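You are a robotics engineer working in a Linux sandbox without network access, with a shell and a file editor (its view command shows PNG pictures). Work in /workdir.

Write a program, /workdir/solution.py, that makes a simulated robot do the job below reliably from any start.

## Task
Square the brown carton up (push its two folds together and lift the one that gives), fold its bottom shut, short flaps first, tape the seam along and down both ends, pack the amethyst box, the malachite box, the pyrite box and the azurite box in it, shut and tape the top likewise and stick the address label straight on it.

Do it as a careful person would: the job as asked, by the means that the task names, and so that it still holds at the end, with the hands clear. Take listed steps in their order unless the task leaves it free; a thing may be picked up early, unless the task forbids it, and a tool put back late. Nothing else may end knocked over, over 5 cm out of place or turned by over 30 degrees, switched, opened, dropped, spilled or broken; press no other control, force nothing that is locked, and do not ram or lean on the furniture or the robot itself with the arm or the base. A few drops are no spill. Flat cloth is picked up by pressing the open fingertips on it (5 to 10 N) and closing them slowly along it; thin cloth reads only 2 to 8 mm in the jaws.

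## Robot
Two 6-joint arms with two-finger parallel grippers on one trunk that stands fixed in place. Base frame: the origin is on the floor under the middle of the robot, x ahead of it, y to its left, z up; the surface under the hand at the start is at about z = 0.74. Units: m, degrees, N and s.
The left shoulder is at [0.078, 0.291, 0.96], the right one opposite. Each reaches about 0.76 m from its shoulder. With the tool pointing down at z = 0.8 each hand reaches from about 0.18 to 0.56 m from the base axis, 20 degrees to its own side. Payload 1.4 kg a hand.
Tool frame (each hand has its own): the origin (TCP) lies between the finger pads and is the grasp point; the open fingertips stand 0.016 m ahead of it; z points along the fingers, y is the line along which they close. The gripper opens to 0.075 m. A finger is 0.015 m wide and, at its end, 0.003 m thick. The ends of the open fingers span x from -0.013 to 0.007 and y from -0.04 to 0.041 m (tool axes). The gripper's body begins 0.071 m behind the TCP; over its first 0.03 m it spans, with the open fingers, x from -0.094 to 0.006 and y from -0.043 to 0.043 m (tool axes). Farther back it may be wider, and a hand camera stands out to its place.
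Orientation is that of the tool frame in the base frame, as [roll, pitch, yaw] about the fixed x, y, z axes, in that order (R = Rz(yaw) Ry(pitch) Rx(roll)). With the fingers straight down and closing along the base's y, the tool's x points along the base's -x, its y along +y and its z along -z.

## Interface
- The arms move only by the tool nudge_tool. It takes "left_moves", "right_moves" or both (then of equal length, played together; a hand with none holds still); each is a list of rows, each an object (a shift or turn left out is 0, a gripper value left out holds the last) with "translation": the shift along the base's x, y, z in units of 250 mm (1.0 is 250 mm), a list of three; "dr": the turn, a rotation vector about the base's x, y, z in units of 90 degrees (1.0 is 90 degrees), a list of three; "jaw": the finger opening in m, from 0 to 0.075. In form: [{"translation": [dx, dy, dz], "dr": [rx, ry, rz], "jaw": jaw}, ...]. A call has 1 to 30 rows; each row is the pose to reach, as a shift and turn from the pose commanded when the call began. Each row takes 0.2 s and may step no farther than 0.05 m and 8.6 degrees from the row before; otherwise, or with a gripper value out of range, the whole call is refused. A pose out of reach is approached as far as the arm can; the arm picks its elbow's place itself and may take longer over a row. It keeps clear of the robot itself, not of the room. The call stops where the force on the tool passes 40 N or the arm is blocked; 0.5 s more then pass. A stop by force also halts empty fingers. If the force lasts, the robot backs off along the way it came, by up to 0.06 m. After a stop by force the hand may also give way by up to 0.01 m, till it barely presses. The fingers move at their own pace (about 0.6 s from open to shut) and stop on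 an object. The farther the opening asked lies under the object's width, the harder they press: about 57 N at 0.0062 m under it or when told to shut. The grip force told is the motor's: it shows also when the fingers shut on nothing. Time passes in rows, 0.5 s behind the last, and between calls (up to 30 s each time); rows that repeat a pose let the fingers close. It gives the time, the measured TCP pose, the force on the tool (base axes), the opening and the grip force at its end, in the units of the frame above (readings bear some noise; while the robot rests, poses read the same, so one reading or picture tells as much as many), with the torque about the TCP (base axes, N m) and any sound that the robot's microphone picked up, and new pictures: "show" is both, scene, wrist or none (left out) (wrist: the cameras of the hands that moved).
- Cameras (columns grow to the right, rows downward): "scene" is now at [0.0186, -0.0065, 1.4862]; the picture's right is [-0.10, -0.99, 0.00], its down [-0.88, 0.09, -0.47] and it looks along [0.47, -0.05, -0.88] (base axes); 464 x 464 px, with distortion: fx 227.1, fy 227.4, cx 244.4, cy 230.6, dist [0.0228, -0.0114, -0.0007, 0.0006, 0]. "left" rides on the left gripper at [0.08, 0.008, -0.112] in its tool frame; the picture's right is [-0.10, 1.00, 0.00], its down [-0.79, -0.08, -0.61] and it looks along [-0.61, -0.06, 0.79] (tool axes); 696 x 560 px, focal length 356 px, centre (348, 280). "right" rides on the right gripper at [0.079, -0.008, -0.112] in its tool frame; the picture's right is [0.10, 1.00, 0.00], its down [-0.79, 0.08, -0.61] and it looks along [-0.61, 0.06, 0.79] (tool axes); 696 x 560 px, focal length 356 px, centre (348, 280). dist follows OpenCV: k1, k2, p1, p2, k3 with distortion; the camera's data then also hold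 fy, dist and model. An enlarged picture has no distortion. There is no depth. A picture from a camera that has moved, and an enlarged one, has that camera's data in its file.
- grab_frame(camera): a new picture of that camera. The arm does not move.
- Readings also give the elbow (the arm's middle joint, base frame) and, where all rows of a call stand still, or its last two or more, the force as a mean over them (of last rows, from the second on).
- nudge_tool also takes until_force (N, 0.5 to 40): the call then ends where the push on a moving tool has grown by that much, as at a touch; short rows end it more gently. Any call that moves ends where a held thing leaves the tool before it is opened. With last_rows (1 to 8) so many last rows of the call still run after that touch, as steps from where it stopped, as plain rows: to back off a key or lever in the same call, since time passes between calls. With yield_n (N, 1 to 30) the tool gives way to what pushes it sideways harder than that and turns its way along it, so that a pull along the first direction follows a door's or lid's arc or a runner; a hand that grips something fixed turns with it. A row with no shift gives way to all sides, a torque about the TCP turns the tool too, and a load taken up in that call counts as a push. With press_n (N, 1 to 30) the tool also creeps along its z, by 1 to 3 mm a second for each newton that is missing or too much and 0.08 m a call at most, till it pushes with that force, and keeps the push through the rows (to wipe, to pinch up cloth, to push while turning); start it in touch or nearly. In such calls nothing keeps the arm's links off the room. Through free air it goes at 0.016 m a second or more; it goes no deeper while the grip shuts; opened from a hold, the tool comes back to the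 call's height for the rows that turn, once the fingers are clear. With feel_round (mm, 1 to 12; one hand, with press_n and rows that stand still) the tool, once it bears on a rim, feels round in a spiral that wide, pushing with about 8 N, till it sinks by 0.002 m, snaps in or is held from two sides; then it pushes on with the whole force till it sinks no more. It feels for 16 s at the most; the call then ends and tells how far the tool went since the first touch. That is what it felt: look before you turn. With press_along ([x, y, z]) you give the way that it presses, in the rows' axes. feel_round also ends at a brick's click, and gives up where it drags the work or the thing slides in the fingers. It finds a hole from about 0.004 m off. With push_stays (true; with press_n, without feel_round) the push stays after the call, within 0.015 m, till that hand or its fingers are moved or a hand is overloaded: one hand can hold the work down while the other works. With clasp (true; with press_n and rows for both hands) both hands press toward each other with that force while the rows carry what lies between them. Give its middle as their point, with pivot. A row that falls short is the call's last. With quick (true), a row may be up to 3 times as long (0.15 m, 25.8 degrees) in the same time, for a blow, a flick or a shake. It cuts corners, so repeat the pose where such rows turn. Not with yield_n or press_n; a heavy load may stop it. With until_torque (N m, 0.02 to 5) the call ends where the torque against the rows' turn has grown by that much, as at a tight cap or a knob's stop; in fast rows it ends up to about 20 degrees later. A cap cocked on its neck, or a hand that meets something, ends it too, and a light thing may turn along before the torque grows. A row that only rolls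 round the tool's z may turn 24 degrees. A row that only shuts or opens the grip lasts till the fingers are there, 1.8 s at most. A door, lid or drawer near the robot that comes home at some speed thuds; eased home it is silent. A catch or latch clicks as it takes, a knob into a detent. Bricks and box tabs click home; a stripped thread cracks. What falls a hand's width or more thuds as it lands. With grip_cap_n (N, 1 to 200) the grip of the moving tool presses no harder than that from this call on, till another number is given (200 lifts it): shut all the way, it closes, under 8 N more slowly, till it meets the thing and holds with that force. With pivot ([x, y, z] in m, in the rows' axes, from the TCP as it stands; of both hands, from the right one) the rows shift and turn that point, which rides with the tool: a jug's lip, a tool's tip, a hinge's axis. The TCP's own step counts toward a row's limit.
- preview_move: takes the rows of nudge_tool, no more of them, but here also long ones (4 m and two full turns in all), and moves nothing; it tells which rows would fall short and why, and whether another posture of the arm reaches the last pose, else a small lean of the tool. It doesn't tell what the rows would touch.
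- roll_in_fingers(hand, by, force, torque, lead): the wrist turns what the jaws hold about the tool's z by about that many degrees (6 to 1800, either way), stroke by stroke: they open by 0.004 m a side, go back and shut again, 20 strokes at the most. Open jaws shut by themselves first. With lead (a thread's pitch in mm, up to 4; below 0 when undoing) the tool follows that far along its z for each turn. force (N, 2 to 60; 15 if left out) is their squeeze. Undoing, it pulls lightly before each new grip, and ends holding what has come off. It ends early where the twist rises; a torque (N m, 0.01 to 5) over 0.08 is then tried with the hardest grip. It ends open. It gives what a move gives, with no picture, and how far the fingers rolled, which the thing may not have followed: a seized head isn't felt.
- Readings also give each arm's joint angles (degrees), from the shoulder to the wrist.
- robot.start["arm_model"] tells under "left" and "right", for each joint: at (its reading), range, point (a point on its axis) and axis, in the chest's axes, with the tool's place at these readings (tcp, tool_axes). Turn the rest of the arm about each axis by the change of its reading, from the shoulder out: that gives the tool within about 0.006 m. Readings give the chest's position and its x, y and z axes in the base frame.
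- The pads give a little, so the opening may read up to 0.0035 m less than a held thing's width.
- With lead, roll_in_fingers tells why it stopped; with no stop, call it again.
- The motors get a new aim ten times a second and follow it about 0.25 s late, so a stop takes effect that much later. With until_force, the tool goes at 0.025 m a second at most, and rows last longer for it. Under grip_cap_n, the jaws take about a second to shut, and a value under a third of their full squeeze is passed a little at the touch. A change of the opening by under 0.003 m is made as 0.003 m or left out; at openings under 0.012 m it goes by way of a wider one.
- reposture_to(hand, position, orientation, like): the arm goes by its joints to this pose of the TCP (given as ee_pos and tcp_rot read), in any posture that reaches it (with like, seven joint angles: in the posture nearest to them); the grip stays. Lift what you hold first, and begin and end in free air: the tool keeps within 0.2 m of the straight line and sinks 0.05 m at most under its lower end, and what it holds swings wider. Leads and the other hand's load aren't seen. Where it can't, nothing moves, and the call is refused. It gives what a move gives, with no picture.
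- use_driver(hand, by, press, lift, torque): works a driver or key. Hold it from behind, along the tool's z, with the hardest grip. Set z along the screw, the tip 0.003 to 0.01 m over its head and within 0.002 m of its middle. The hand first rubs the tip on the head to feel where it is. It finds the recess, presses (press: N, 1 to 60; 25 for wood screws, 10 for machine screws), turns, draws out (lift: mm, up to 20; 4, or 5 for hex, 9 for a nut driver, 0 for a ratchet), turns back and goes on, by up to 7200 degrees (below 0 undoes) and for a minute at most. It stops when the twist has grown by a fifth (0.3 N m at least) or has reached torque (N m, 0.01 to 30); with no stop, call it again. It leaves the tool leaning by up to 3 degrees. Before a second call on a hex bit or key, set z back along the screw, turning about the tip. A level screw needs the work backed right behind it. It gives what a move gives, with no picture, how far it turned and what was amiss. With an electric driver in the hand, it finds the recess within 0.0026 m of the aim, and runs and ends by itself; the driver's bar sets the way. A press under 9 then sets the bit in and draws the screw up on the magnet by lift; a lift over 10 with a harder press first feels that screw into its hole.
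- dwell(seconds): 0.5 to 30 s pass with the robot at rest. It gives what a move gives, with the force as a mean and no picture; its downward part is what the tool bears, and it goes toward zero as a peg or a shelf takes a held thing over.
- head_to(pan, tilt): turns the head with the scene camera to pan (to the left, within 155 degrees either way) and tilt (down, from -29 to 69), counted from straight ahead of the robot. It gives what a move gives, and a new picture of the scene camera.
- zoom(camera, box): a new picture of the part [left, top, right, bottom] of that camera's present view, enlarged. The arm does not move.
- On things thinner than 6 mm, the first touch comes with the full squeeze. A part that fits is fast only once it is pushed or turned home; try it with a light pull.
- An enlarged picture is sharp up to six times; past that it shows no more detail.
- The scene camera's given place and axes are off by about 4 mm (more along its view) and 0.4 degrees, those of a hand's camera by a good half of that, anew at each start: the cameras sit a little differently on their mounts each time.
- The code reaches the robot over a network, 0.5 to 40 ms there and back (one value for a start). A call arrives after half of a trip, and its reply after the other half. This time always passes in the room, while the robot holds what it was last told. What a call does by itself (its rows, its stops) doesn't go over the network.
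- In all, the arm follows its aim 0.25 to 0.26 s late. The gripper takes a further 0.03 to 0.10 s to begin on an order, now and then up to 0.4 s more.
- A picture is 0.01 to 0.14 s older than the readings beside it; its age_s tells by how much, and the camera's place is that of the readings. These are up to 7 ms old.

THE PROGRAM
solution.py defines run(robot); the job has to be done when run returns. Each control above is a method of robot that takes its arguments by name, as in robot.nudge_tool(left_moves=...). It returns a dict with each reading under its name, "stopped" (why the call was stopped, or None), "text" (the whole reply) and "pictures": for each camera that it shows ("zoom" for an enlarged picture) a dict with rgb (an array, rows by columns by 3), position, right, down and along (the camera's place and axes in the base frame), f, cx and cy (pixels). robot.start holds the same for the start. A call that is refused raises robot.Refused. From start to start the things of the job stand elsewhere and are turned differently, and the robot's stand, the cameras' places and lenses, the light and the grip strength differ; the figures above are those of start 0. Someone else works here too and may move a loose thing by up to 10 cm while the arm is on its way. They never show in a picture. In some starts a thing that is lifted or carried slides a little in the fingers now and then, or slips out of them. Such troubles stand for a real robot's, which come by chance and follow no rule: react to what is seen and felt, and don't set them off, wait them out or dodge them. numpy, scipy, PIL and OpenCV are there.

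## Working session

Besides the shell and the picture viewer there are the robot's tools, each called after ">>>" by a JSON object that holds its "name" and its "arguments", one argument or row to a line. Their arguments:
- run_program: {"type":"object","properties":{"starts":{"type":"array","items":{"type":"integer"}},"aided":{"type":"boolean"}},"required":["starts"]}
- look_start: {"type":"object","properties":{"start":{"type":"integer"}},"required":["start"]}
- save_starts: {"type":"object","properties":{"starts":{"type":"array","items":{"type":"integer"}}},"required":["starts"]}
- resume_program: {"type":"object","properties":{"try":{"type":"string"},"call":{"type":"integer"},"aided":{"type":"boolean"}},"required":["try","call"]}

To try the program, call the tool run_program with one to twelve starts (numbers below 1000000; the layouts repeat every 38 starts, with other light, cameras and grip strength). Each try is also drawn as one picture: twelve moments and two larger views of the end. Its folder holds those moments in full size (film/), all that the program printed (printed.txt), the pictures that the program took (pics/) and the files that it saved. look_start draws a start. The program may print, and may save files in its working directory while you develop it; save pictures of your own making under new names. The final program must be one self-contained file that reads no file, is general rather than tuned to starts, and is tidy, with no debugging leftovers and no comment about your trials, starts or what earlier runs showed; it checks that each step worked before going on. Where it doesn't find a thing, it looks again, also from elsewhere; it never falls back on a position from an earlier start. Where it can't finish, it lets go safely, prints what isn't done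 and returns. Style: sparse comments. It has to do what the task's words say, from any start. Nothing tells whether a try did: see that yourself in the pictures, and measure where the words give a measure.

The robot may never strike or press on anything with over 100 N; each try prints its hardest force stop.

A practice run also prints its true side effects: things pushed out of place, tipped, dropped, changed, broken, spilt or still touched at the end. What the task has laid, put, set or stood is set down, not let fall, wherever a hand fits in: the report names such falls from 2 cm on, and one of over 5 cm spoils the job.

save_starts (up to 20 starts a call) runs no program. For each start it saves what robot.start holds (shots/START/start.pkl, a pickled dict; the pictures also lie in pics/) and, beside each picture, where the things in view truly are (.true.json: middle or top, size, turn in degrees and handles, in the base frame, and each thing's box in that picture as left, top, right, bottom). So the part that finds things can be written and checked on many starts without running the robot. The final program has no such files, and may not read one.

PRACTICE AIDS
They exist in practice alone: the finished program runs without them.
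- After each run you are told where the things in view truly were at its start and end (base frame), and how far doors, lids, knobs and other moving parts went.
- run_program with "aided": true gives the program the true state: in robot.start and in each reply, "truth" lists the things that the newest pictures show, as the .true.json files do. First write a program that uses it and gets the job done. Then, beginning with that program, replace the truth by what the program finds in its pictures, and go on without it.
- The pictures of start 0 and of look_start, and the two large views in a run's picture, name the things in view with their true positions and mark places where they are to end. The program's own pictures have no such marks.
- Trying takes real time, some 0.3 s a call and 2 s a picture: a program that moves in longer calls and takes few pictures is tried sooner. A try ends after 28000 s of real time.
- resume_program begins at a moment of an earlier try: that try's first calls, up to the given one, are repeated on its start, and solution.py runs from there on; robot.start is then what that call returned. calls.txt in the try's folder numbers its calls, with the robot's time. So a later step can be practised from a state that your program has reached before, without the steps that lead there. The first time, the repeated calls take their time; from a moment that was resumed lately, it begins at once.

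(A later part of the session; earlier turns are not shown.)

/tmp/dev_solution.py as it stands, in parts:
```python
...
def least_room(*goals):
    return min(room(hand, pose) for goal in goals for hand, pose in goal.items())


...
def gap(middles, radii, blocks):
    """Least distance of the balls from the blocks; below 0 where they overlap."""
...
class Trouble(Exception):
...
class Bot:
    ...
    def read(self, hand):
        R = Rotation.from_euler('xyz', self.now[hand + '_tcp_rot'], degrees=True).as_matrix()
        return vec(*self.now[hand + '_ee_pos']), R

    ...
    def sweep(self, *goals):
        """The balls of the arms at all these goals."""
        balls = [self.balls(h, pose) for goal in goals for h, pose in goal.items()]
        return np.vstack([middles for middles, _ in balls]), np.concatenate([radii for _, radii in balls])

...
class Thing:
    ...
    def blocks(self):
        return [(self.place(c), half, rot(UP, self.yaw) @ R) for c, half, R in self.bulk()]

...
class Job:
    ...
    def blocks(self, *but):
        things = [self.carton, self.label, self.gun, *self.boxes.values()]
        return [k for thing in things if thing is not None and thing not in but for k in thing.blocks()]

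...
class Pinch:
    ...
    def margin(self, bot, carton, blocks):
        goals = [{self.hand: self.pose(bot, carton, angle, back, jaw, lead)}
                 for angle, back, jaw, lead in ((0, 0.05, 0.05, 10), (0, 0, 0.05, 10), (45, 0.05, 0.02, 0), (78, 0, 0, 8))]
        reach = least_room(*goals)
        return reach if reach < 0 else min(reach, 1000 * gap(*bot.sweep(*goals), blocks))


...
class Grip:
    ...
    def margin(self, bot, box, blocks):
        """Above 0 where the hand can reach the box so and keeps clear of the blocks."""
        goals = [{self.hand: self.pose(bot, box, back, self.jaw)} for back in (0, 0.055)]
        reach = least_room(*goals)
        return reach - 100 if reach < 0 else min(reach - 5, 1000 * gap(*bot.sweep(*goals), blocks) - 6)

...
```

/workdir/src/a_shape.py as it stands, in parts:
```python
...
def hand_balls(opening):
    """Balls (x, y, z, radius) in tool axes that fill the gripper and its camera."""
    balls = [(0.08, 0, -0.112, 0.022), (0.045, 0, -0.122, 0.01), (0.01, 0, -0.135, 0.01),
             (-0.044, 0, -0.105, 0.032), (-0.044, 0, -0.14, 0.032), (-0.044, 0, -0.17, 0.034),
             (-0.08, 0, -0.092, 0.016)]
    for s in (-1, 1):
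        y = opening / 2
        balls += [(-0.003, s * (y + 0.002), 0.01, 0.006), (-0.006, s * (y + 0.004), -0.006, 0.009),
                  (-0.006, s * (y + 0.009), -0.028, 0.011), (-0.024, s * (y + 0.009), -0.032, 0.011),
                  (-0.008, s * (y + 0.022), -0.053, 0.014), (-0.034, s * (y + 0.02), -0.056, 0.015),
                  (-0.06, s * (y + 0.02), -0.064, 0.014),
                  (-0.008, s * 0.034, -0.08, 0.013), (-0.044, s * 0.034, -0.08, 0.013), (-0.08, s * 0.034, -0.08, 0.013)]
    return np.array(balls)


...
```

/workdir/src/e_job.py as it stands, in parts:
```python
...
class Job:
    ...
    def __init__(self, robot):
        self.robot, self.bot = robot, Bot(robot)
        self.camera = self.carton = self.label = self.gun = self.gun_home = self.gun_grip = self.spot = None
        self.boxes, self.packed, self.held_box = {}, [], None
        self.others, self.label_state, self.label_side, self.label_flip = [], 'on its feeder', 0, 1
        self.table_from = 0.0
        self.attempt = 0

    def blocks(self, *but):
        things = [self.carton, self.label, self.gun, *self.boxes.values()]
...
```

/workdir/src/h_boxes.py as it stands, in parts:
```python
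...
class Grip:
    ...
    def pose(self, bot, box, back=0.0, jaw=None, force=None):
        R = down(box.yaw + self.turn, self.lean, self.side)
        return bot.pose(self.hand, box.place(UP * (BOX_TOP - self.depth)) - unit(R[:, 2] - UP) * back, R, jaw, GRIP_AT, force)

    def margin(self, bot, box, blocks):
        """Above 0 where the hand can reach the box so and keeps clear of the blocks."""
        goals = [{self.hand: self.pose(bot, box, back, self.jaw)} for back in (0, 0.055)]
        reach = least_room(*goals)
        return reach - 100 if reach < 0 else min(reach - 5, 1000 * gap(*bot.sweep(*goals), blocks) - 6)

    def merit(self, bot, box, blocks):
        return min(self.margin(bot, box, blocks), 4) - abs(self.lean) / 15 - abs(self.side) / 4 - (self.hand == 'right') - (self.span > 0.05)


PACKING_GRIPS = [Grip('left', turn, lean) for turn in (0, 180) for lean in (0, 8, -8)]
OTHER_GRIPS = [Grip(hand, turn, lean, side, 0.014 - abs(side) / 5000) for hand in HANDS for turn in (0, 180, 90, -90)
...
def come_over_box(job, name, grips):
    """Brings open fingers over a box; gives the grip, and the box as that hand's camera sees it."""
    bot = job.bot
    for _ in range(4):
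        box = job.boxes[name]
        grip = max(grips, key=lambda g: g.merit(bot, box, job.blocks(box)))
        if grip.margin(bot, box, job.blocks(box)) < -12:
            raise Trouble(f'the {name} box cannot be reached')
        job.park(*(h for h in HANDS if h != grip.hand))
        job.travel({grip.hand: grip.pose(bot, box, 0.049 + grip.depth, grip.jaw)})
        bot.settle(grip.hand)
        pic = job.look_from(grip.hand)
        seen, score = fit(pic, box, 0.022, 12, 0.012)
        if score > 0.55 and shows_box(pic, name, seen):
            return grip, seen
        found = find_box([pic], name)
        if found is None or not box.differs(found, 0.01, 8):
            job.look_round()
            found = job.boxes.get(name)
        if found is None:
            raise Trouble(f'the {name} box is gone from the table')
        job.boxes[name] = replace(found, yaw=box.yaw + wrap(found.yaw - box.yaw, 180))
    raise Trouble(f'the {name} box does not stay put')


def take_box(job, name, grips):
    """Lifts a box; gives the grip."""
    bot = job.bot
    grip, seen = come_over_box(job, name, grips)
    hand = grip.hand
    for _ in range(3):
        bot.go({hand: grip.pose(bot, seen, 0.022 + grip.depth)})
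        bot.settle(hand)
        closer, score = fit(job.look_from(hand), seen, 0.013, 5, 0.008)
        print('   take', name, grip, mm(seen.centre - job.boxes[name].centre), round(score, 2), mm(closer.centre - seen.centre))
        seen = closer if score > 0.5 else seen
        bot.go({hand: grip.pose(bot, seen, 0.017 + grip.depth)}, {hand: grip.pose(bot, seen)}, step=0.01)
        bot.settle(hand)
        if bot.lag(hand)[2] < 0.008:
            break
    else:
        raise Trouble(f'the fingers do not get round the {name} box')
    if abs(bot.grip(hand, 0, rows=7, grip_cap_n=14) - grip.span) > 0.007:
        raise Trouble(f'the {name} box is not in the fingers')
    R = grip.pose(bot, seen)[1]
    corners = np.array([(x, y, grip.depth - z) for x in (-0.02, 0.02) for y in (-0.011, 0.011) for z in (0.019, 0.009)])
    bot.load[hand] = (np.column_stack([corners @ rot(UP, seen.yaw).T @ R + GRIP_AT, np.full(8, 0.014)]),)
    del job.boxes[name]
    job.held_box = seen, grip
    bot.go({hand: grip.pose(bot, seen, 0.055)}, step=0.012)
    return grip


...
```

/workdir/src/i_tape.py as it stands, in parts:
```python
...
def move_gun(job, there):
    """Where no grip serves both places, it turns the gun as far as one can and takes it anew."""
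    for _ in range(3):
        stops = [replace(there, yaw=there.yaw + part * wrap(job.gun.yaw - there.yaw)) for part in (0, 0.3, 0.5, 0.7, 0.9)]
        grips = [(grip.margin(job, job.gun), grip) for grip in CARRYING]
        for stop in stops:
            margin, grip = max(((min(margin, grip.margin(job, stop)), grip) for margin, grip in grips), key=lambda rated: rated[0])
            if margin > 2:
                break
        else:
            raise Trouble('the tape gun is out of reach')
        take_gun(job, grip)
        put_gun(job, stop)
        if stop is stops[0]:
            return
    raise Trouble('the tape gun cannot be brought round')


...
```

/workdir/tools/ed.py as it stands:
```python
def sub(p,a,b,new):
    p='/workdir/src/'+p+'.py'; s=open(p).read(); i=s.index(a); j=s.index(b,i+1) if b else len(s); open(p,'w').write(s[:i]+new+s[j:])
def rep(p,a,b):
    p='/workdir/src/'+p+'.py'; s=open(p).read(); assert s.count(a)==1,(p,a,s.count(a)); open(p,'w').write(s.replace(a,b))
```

```bash
cd /workdir && cat src/g_flaps.py; cat tools/dry.py tools/ed.py tools/ov.sh tools/ck.py tools/jobs.py tools/show.py tools/vis.py
```

```text
# ------------------------------------------------------------------- flaps

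def short_flaps(bot, carton, angle, force):
    """The inner fingertip of each open hand on its short flap."""
    goal, reach = {}, np.interp(angle, (30, 80), (0.056, 0.046))
    for h in HANDS:
        s = SIDE[h]
        inward = carton.right * s
        way, push = inward * sin(angle) + UP * cos(angle), inward * cos(angle) - UP * sin(angle)
        R = down(carton.yaw, 14, -s * np.interp(angle, (30, 110), (24, 4)))
        goal[h] = bot.pose(h, carton.at(-s * LENGTH / 2, -0.022, -0.004) + way * reach - push * 0.006, R, 0.075,
                           vec(-0.003, -s * 0.039, 0.013), push * force)
    return goal


def fold_short_flaps(job):
    """Folds both in and nips each to its wall for a while, which sets the crease so far that they stay down."""
    bot = job.bot
    straighten(job)
    job.hover(lambda: short_flaps(bot, job.carton, -25, 0), 0.03)
    carton = job.carton
    job.expect(replace(carton, flaps=TUCKED))

    def nip(depth, jaw, force):
        return {h: bot.pose(h, carton.at(-SIDE[h] * 0.102, -0.022, -depth), down(carton.yaw, 14, -4 * SIDE[h]), jaw, force=-UP * force)
                for h in HANDS}
    bot.go(short_flaps(bot, carton, -20, 0))
    bot.settle(*HANDS)
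    bot.go(*[short_flaps(bot, carton, a, f) for a, f in ((-5, 0), (5, 2), (20, 3.5), (40, 4), (60, 4.5), (80, 4.5), (100, 4), (125, 4))], step=0.01)
    for jaw in (0.055, 0.03, 0.014):
        bot.go(nip(0.036, jaw, 2), hold=2, grip_cap_n=12)
    bot.wait(12)
    bot.go(nip(0.03, 0.075, 1), hold=3)
    bot.go(*[short_flaps(bot, carton, a, 0) for a in (110, 90, 70)], step=0.008)
    bot.go({h: bot.shifted(h, UP * 0.06) for h in HANDS})
    job.park()
    pic = job.see_carton()
    if any(flap_stands(pic, job.carton, k) for k in (LEFT, RIGHT)):
        raise Trouble('a short flap is not down')


@dataclass(frozen=True)
class Pinch:
    """A hand's hold on the side edge of a long flap: near is 1 for the near flap, -1 for the far one.

    slant: how steeply the fingers come down along the upright flap. flip: which of them is inside.
    """
    hand: str
    near: int
    slant: float
    flip: int

    def pose(self, bot, carton, angle, back=0.0, jaw=None, lead=0.0):
        """lead rolls the hand farther than the flap."""
        s, inward = SIDE[self.hand], carton.ahead * self.near
        way, led = (inward * sin(a) + UP * cos(a) for a in (angle, angle + lead))
        R = frame(carton.right * s * cos(self.slant) - led * sin(self.slant), np.cross(led, carton.right) * self.flip)
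        return bot.pose(self.hand, carton.at(-s * 0.084, -self.near * WIDTH / 2) + way * 0.05 - R[:, 2] * back, R, jaw)

    def margin(self, bot, carton, blocks):
        goals = [{self.hand: self.pose(bot, carton, angle, back, jaw, lead)}
                 for angle, back, jaw, lead in ((0, 0.05, 0.05, 10), (0, 0, 0.05, 10), (45, 0.05, 0.02, 0), (78, 0, 0, 8))]
        reach = least_room(*goals)
        return reach if reach < 0 else min(reach, 1000 * gap(*bot.sweep(*goals), blocks))


def best_pinches(job, carton):
    """A pinch for each hand, and the least margin of the two."""
    blocks, plans = job.blocks(job.carton) + [TABLE_TOP], []
    for near in (1, -1):
        rated = [max(((pinch.margin(job.bot, carton, blocks) - pinch.slant / 30, pinch) for pinch in
                      (Pinch(h, near * s, slant, flip) for slant in range(0, 51, 5) for flip in (1, -1))), key=lambda r: r[0])
                 for h, s in SIDE.items()]
        plans.append((min(margin for margin, _ in rated), [pinch for _, pinch in rated]))
    return max(plans, key=lambda plan: plan[0])


def fold_long_flaps(job):
    """Rolls them in with the wrists and holds them, which leaves them half shut."""
    bot = job.bot
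    margin, pinches = best_pinches(job, job.carton)
    if margin < 4:
        straighten(job, max(range(-20, 21, 5), key=lambda yaw: best_pinches(job, replace(job.carton, centre=job.spot, yaw=yaw))[0]), 3)
        margin, pinches = best_pinches(job, job.carton)
    print('   pinch', round(margin, 1), [(p.near, p.slant, p.flip) for p in pinches])

    def standing(pic):
        return [pinch for pinch in pinches if flap_stands(pic, job.carton, NEAR if pinch.near > 0 else FAR)]

    def goal(*where, **how):
        return {pinch.hand: pinch.pose(bot, job.carton, *where, **how) for pinch in pinches}
    pinches = standing(job.see_carton()) if job.attempt else pinches
    if pinches:
        job.hover(lambda: goal(0, 0.05, 0.05, 10), 0)
        bot.go(goal(0, 0.035, lead=10))
        bot.settle(*goal(0))
        bot.go(goal(0, lead=10), step=0.01)
        bot.settle(*goal(0))
        job.expect(replace(job.carton, flaps=AJAR))
        bot.go(goal(0, jaw=0.0015, lead=10), hold=6, grip_cap_n=200)
        for angle in (10, 30, 50, 65, 78):
            bot.go(goal(angle - 5, lead=8), goal(angle, lead=8), step=0.008, turn=4)
        bot.wait(15)
        bot.go(goal(65), goal(55), goal(45), step=0.008, turn=4)
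        bot.go(goal(45, jaw=0.02), hold=3)
        bot.go(goal(45, 0.05), step=0.012)
        job.park()
    if standing(job.see_carton(flaps=AJAR)):
        raise Trouble('a long flap still stands up')
# dry.py [starts]: whole job on a perfect robot without pictures; reports poses near the limits and arms that touch things or each other
import sys,glob,pickle,traceback,re as _re,builtins,time
args=sys.argv[1:]; sys.argv=sys.argv[:1]
src=''.join(open(f).read() for f in sorted(glob.glob('/workdir/src/*.py')) if 'zz_' not in f)
src=src.replace('raise Trouble(f\'there is no free','RAISE(f\'there is no free').replace("raise Trouble('the tape gun is out","RAISE('the tape gun is out").replace('raise Trouble(f\'the {name} box cannot','RAISE(f\'the {name} box cannot').replace("raise Trouble('there is no room","RAISE('there is no room")
src=src.replace('raise Trouble(','(').replace("            give_up(","            (").replace("        give_up(","        (").replace('folds.floor = felt','pass')
src=_re.sub(r"\n *print\('   .*","",src).replace("if bot.point('left', GRIP_AT)[2] - seen","if 1 or bot.point('left', GRIP_AT)[2] - seen")
exec(src); np.set_printoptions(precision=3,suppress=True,linewidth=200)
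exec(open('/workdir/tools/jobs.py').read())
def RAISE(s): raise Trouble(s)
def who(): return '<'.join(f.name for f in traceback.extract_stack()[::-1] if f.name[0] not in '<_' and f.name not in ('who','go','play','main','note_bad'))[:44]
BAD={}
def note_bad(kind,v,*more):
    k=kind+' '+who()
    if k not in BAD or v<BAD[k][0]: BAD[k]=(round(float(v)),*more)
TRUE={}
_loaded=loaded
def _play(self,paths,**o):
    n=len(next(iter(paths.values())))
    for h,path in paths.items():
        w=min(path,key=lambda p:room(h,p))
        if room(h,w)<1: note_bad('reach '+h,room(h,w),np.round(joints(h,w[0],w[1])[0]).astype(int).tolist())
    if 'travel' in who():
        for i in range(0,n,2):
            b={h:self.balls(h,paths[h][i] if h in paths else self.aim[h]) for h in HANDS}
            d=(np.linalg.norm(b['left'][0][:,None]-b['right'][0],axis=2)-b['left'][1][:,None]-b['right'][1]).min()
            if d<0.005: note_bad('arms',d*1000)
            for h in paths:
                g=gap(*b[h],JOB.label.blocks()[1:]+[k for t in JOB.boxes.values() for k in t.blocks()])
                if g<-0.001: note_bad('touch '+h,g*1000)
    for h,path in paths.items():
        self.aim[h]=path[-1][:2]
        for p in path:
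            if p[2] is not None: self.now[h+'_width']=p[2]
Bot.play=_play; Bot.read=lambda s,h: s.aim[h] if hasattr(s,'aim') else (links(h,PARK)[4:]); Bot.wait=lambda s,t:None
Job.turn_head=Job.look=Job.look_from=lambda *a:None
def _see(s,*o,**st): s.carton=replace(s.carton,**st); s.others=[]
Job.see_carton=_see; Job.look_round=lambda s:(s.park(),setattr(s,"packed",[n for n in BOXES if n not in s.boxes])); Job.boxes_stay=lambda s:True; Job.find=lambda s,n,f,last,span:last
fit=lambda pic,t,*a:(t,1); fit_rim=fit; shows_box=lies_inside=wall_is_taped=lambda *a:True; flap_stands=lambda *a:False; seam_is_taped=lambda p,c,pl:len(pl)>2
find_roller=lambda pic,P:P; held_label_twist=lambda p,P,y:0; find_label=lambda *a:Label(JOB.carton.centre,-90)
find_bias=lambda *a:np.zeros(3)
class P0:
    light=yellow=np.zeros((4,4))
    def shows(s,P,*a): return np.ones(len(P),bool)
    def sample(s,im,P): return np.ones(len(P))
Job.look=lambda *a:P0()
_mg=move_gun
def move_gun(job,there):
    if job.carton.stance=='flat': print('   moves gun first',there)
    _mg(job,there)
EDGE=pickle.load(open('/workdir/tools/edges.pkl','rb'))
def main(s,seed):
    global JOB
    job=JOB=mkjob(s); r=np.random.default_rng(seed); BAD.clear(); job.table_from=EDGE[s]+r.uniform(-0.012,0.012)
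    cam=vec(*r.uniform(-0.012,0.012,2),0)
    for n in job.boxes: job.boxes[n]=replace(job.boxes[n],centre=job.boxes[n].centre-cam)
    job.carton=replace(job.carton,centre=job.carton.centre-cam); job.label=replace(job.label,centre=job.label.centre-cam)
    job.bot.offset={h:cam+vec(*r.uniform(-0.006,0.006,2),0) for h in HANDS}
    G={0:(534,-539,5),1:(516,-538,3),2:(599,-492,11),4:(459,-404,11),5:(515,-501,3),7:(479,-500,35),8:(571,-428,32),10:(564,-498,-14),12:(517,-420,35),14:(514,-523,3),17:(392,-324,4),20:(594,-474,-7),21:(589,-500,7),25:(429,-457,11),33:(520,-447,11),34:(558,-540,8),6:(350,-520,20),9:(430,-580,20),16:(360,-540,0),18:(460,-500,12),19:(450,-550,20),24:(380,-470,-10),27:(470,-440,11),29:(460,-530,18),30:(350,-520,-10),31:(470,-350,20)}
    g=G.get(s) or (1000*(EDGE[s]+r.uniform(0.15,0.33)),1000*min(r.uniform(-0.56,-0.33),job.carton.centre[1]-0.27),r.uniform(-20,35))
    job.gun=job.gun_home=Gun(vec(g[0],g[1],0)/1000,g[2]); job.label_side=-1 if job.carton.turned else 1
    job.spot=work_spot(job); t=time.time(); head=f'{s} gun {np.round(g)} edge {EDGE[s]} spot {np.round(job.spot[:2],2)}'
    for what,step in STEPS[2:]:
        try: step(job)
        except Trouble as e: print(head,'TROUBLE',what,e); break
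    print(head,f'{time.time()-t:.0f}s',*[f'\n     {k} {v}' for k,v in BAD.items()],flush=True)
for s in map(int,args or range(38)): main(s%38,s)
def sub(p,a,b,new):
    p='/workdir/src/'+p+'.py'; s=open(p).read(); i=s.index(a); j=s.index(b,i+1) if b else len(s); open(p,'w').write(s[:i]+new+s[j:])
def rep(p,a,b):
    p='/workdir/src/'+p+'.py'; s=open(p).read(); assert s.count(a)==1,(p,a,s.count(a)); open(p,'w').write(s.replace(a,b))
#!/bin/bash
# ov.sh RUN : troubles per start
for d in /workdir/runs/$1_start*; do echo "#### ${d##*/}"; grep -E "^==|TROUBLE|FAILED|^end|!!|Traceback|Error|^[a-z]" $d/log.txt | awk '/^==/{h=$2" "$3" "$4;next}{if(h!=""){print "  ["h"]";h=""} print}' | cut -c1-170; done
#!/usr/bin/env python3
# ck.py RUN : call numbers at which the steps begin
import sys,re
d='/workdir/runs/'+sys.argv[1]; calls=[(int(l.split()[0]),float(l.split()[1])) for l in open(d+'/calls.txt') if l[:1].isdigit()]
out=[]
for l in open(d+'/log.txt'):
    m=re.match(r'== (\d+) (\w+) t=([\d.]+)',l)
    if m and float(m[3])>0: t=float(m[3]); out.append(f"{m[1]} {m[2]}:{max((c for c in calls if abs(c[1]-t)<=min(abs(k[1]-t) for k in calls)+1e-6),key=lambda c:c[0])[0]}")
print(' | '.join(out),'| last',calls[-1])
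# exec after vis.py: mkjob(s) = offline Job of a layout (from the saved starts)
import os
exec(open('/workdir/tools/layouts.py').read())
class FakeRobot:
    def __init__(s,st): s.start=st
GUNS=pickle.load(open('/workdir/tools/guns.pkl','rb')) if os.path.exists('/workdir/tools/guns.pkl') else {}
def mkjob(s):
    st=pickle.load(open(f'/workdir/shots/{s}/start.pkl','rb')); job=Job(FakeRobot(st)); d=L[s]
    job.boxes={n:Box(level(d[n+' box']['centre']),wrap(d[n+' box']['yaw'],180)) for n in BOXES}
    t=d['address label']; job.label=Label(level(t['centre']),t['yaw']+90)
    w=d['brown carton back wall']; B=vec(*w['pivot']); u=unit(level(vec(*w['centre'])-B))
    turned=bool(u[1]<0); job.carton=Carton(level(B+u*0.175),yaw_of(u*(-1 if turned else 1))-90,'flat',turned)
    if s in GUNS: job.gun=job.gun_home=Gun(*GUNS[s])
    job.table_from = min(c[0] - np.abs(R[0]) @ half for c, half, R in job.blocks(job.label))
    if job.gun: job.spot=work_spot(job)
    return job
# show.py RUN pattern [indices...] : saved looks with the believed things drawn in
import sys
exec(open('/workdir/tools/vis.py').read())
def thaw(o): return globals()[o[1]](**{k:v for k,v in o[2].items() if k not in('swing','front')}) if o else None
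def looks(run,pat=''):
    out=[]
    for f in sorted(glob.glob(f'/workdir/runs/{run}/looks/*.pkl')):
        d=pickle.load(open(f,'rb'))
        if pat in d['kind']+' '+d['who']: d['pic']=Picture(d['data'],d['shade']); d['things']={k:thaw(v) for k,v in d['things'].items()}; d['f']=f[-15:-4]; out.append(d)
    return out
if __name__=='__main__' and len(sys.argv)>1:
    ls=looks(sys.argv[1],sys.argv[2]); print(len(ls)); ls=[ls[int(i)] for i in sys.argv[3:]] or ls
    print([(d['f'],d['who'][:14]) for d in ls])
    ims=[cv2.resize(draw(d['pic'],[] if os.environ.get('P') else d['things'].values()),(560,500)) for d in ls] if (os:=__import__('os')) else 0
    sheet(ims,min(3,len(ims)),int(os.environ.get('W',460)))
import glob,pickle,time,sys,json
exec(''.join(open(f).read() for f in sorted(glob.glob('/workdir/src/[a-x]*.py'))))
np.set_printoptions(precision=4,suppress=True,linewidth=200)
def draw(pic,things,k=1.0,pitch=0.006):
    im=cv2.resize(np.clip(pic.rgb,0,255).astype('u1'),None,fx=k,fy=k,interpolation=cv2.INTER_CUBIC)
    for t in things:
        if t is None: continue
        for u,v in pic.pixel(t.place(outline(pic,t,pitch)[0])): cv2.circle(im,(int(((u+.5)*k-.5)*8),int(((v+.5)*k-.5)*8)),5,(0,255,255),-1,cv2.LINE_AA,3)
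    return im
def sheet(ims,cols,w=None,fn='/tmp/m.png'):
    h0,w0=ims[0].shape[:2]; w=w or w0; ims=[cv2.resize(i,(w,w*h0//w0),interpolation=cv2.INTER_AREA) for i in ims]
    while len(ims)%cols: ims.append(ims[0]*0)
    cv2.imwrite(fn,np.vstack([np.hstack(ims[i:i+cols]) for i in range(0,len(ims),cols)])[:,:,::-1])
```

```bash
cd /workdir && mkdir -p old/src5 && cp src/*.py old/src5/ && python3 - <<'E'
exec(open('tools/ed.py').read())
rep('a_shape', """                  (-0.06, s * (y + 0.02), -0.064, 0.014),
""", """                  (-0.06, s * (y + 0.02), -0.064, 0.014), (-0.083, s * (y + 0.024), -0.064, 0.013),
                  (-0.022, s * (y + 0.003), -0.003, 0.008), (-0.04, s * (y + 0.006), -0.022, 0.011),
                  (-0.06, s * (y + 0.008), -0.04, 0.012), (-0.082, s * (y + 0.01), -0.058, 0.013),
""")
rep('h_boxes', "return min(self.margin(bot, box, blocks), 4) - abs", "return min(self.margin(bot, box, blocks), 8) - abs")
E
grep -n "fingers do not\|take " runs/096_start{11,15,16,30}/log.txt | head -40
```

```text
runs/096_start11/log.txt:6:   take amethyst Grip(hand='left', turn=180, lean=30, side=0, depth=0.014) [-9 -9 3] 0.76 [-0 -0 0]
runs/096_start11/log.txt:7:   take pyrite Grip(hand='left', turn=180, lean=0, side=0, depth=0.014) [-7 -7 -2] 0.77 [-0 -1 1]
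runs/096_start11/log.txt:73:   take amethyst Grip(hand='left', turn=0, lean=0, side=0.0, depth=0.006) [-1 -2 -4] 0.8 [0 0 0]
runs/096_start11/log.txt:79:   take malachite Grip(hand='left', turn=0, lean=0, side=0.0, depth=0.006) [-0 -2 -4] 0.82 [-0 0 1]
runs/096_start11/log.txt:85:   take pyrite Grip(hand='left', turn=0, lean=0, side=0.0, depth=0.006) [-1 -2 -4] 0.77 [-1 -0 -0]
runs/096_start11/log.txt:91:   take azurite Grip(hand='left', turn=0, lean=8, side=0.0, depth=0.006) [-1 -6 -4] 0.77 [-2 -1 1]
runs/096_start11/log.txt:98:   take azurite Grip(hand='left', turn=0, lean=0, side=0.0, depth=0.006) [-2 -5 -4] 0.76 [-1 -0 1]
runs/096_start11/log.txt:99:   take azurite Grip(hand='left', turn=0, lean=0, side=0.0, depth=0.006) [-3 -5 -3] 0.75 [0 -0 1]
runs/096_start11/log.txt:100:   take azurite Grip(hand='left', turn=0, lean=0, side=0.0, depth=0.006) [-3 -6 -2] 0.76 [1 1 -2]
runs/096_start11/log.txt:101:  TROUBLE: the fingers do not get round the azurite box
runs/096_start11/log.txt:105:   take azurite Grip(hand='left', turn=0, lean=0, side=0.0, depth=0.006) [-3 -5 -5] 0.77 [-2 -1 0]
runs/096_start11/log.txt:106:   take azurite Grip(hand='left', turn=0, lean=0, side=0.0, depth=0.006) [-4 -6 -4] 0.77 [0 0 1]
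runs/096_start11/log.txt:107:   take azurite Grip(hand='left', turn=0, lean=0, side=0.0, depth=0.006) [-4 -5 -3] 0.76 [-0 0 -1]
runs/096_start11/log.txt:108:  TROUBLE: the fingers do not get round the azurite box
runs/096_start11/log.txt:113:   take azurite Grip(hand='left', turn=0, lean=0, side=0.0, depth=0.006) [-3 -5 -4] 0.76 [0 0 1]
runs/096_start11/log.txt:114:   take azurite Grip(hand='left', turn=0, lean=0, side=0.0, depth=0.006) [-3 -5 -4] 0.77 [-1 0 1]
runs/096_start11/log.txt:115:   take azurite Grip(hand='left', turn=0, lean=0, side=0.0, depth=0.006) [-4 -5 -3] 0.76 [0 1 -0]
runs/096_start11/log.txt:116:  TROUBLE: the fingers do not get round the azurite box
runs/096_start11/log.txt:120:   take azurite Grip(hand='left', turn=0, lean=0, side=0.0, depth=0.006) [-3 -5 -5] 0.76 [-0 -1 0]
runs/096_start11/log.txt:121:   take azurite Grip(hand='left', turn=0, lean=0, side=0.0, depth=0.006) [-3 -6 -5] 0.76 [-1 2 2]
runs/096_start11/log.txt:122:   take azurite Grip(hand='left', turn=0, lean=0, side=0.0, depth=0.006) [-4 -4 -3] 0.76 [1 -1 -1]
runs/096_start11/log.txt:123:  TROUBLE: the fingers do not get round the azurite box
runs/096_start15/log.txt:6:   take amethyst Grip(hand='left', turn=0, lean=0, side=0, depth=0.014) [-0 -0 -3] 0.86 [0 -1 1]
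runs/096_start15/log.txt:7:   take pyrite Grip(hand='left', turn=90, lean=15, side=0, depth=0.014) [-1 -4 -3] 0.79 [-0 -0 -0]
runs/096_start15/log.txt:8:   take pyrite Grip(hand='left', turn=90, lean=15, side=0, depth=0.014) [-1 -4 -3] 0.79 [0 1 1]
runs/096_start15/log.txt:9:   take pyrite Grip(hand='left', turn=90, lean=15, side=0, depth=0.014) [-1 -4 -2] 0.79 [0 -1 -1]
runs/096_start15/log.txt:10:  TROUBLE: the fingers do not get round the pyrite box
runs/096_start15/log.txt:11:   take pyrite Grip(hand='left', turn=90, lean=15, side=0, depth=0.014) [-1 -3 -3] 0.79 [-0 -1 0]
runs/096_start15/log.txt:12:   take pyrite Grip(hand='left', turn=90, lean=15, side=0, depth=0.014) [-1 -4 -3] 0.78 [0 -0 0]
runs/096_start15/log.txt:13:   take pyrite Grip(hand='left', turn=90, lean=15, side=0, depth=0.014) [-1 -4 -3] 0.78 [-0 -0 1]
runs/096_start15/log.txt:14:  TROUBLE: the fingers do not get round the pyrite box
runs/096_start15/log.txt:15:   take pyrite Grip(hand='left', turn=90, lean=15, side=0, depth=0.014) [-1 -2 -3] 0.79 [-0 -0 -0]
runs/096_start15/log.txt:16:   take pyrite Grip(hand='left', turn=90, lean=15, side=0, depth=0.014) [-1 -3 -3] 0.79 [-0 -1 1]
runs/096_start15/log.txt:17:   take pyrite Grip(hand='left', turn=90, lean=15, side=0, depth=0.014) [-1 -3 -2] 0.8 [-0 -1 -1]
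runs/096_start15/log.txt:18:  TROUBLE: the fingers do not get round the pyrite box
runs/096_start15/log.txt:19:   take pyrite Grip(hand='left', turn=90, lean=15, side=0, depth=0.014) [-1 -2 -3] 0.79 [-0 -1 1]
runs/096_start15/log.txt:20:   take pyrite Grip(hand='left', turn=90, lean=15, side=0, depth=0.014) [-1 -3 -2] 0.79 [0 0 0]
runs/096_start15/log.txt:21:   take pyrite Grip(hand='left', turn=90, lean=15, side=0, depth=0.014) [-1 -3 -2] 0.79 [-1 -2 -0]
runs/096_start15/log.txt:22:  TROUBLE: the fingers do not get round the pyrite box
runs/096_start15/log.txt:23:   take pyrite Grip(hand='left', turn=90, lean=15, side=0, depth=0.014) [-1 -3 -3] 0.79 [0 -1 0]
```

```bash
cd /workdir && python3 - <<'E'
exec(open('tools/ed.py').read())
sub('h_boxes', "    def margin(self, bot, box, blocks):", "PACKING_GRIPS", '''    def margin(self, job, box, blocks):
        """Above 0 where the hand can reach the box so and keeps clear of the blocks."""
        goals = [{self.hand: self.pose(job.bot, box, back, self.jaw)} for back in (0, 0.055)]
        reach = least_room(*goals)
        return reach - 100 if reach < 0 else min(reach - 5, 1000 * gap(*job.bot.sweep(*goals), blocks) - 6 - job.berth)

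    def merit(self, job, box, blocks):
        return min(self.margin(job, box, blocks), 8) - abs(self.lean) / 15 - abs(self.side) / 4 - (self.hand == 'right') - (self.span > 0.05)


''')
s=open('src/h_boxes.py').read()
s=s.replace('.merit(bot,','.merit(job,').replace('.margin(bot,','.margin(job,').replace('.margin(job.bot,','.margin(job,')
s=s.replace("job.blocks(box)) < -12:","job.blocks(box)) < -12 - job.berth:")
s=s.replace("""    else:
        raise Trouble(f'the fingers do not get round the {name} box')
""","""    else:
        job.berth += 8
        raise Trouble(f'the fingers do not get round the {name} box')
    job.berth = 0
""")
open('src/h_boxes.py','w').write(s)
rep('e_job', "        self.attempt = 0\n", "        self.attempt = 0\n        self.berth = 0  # mm of extra clearance, after something has stopped the fingers at a box\n")
E
grep -n "margin(\|merit(" src/h_boxes.py; (python3 tools/dry.py $(seq 0 18) > /tmp/dry1.txt 2>&1 &); (python3 tools/dry.py $(seq 19 37) > /tmp/dry2.txt 2>&1 &)
```

```text
31:    def margin(self, job, box, blocks):
37:    def merit(self, job, box, blocks):
38:        return min(self.margin(job, box, blocks), 8) - abs(self.lean) / 15 - abs(self.side) / 4 - (self.hand == 'right') - (self.span > 0.05)
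51:        grip = max(grips, key=lambda g: g.merit(job, box, job.blocks(box)))
52:        if grip.margin(job, box, job.blocks(box)) < -12 - job.berth:
125:    for grip in sorted(OTHER_GRIPS, key=lambda g: -g.merit(job, box, near))[:8]:
127:                for there in (trial, replace(trial, yaw=trial.yaw + 180)) if grip.margin(job, there, near) > 0)
129:        plans.append((price - 0.05 * grip.merit(job, box, near), there, grip))
142:            or max(grip.margin(job, box, blocks) for grip in PACKING_GRIPS) < spare * 400)
227:        margins = {name: max(grip.margin(job, box, job.blocks(box)) for grip in PACKING_GRIPS) for name, box in job.boxes.items()}
```

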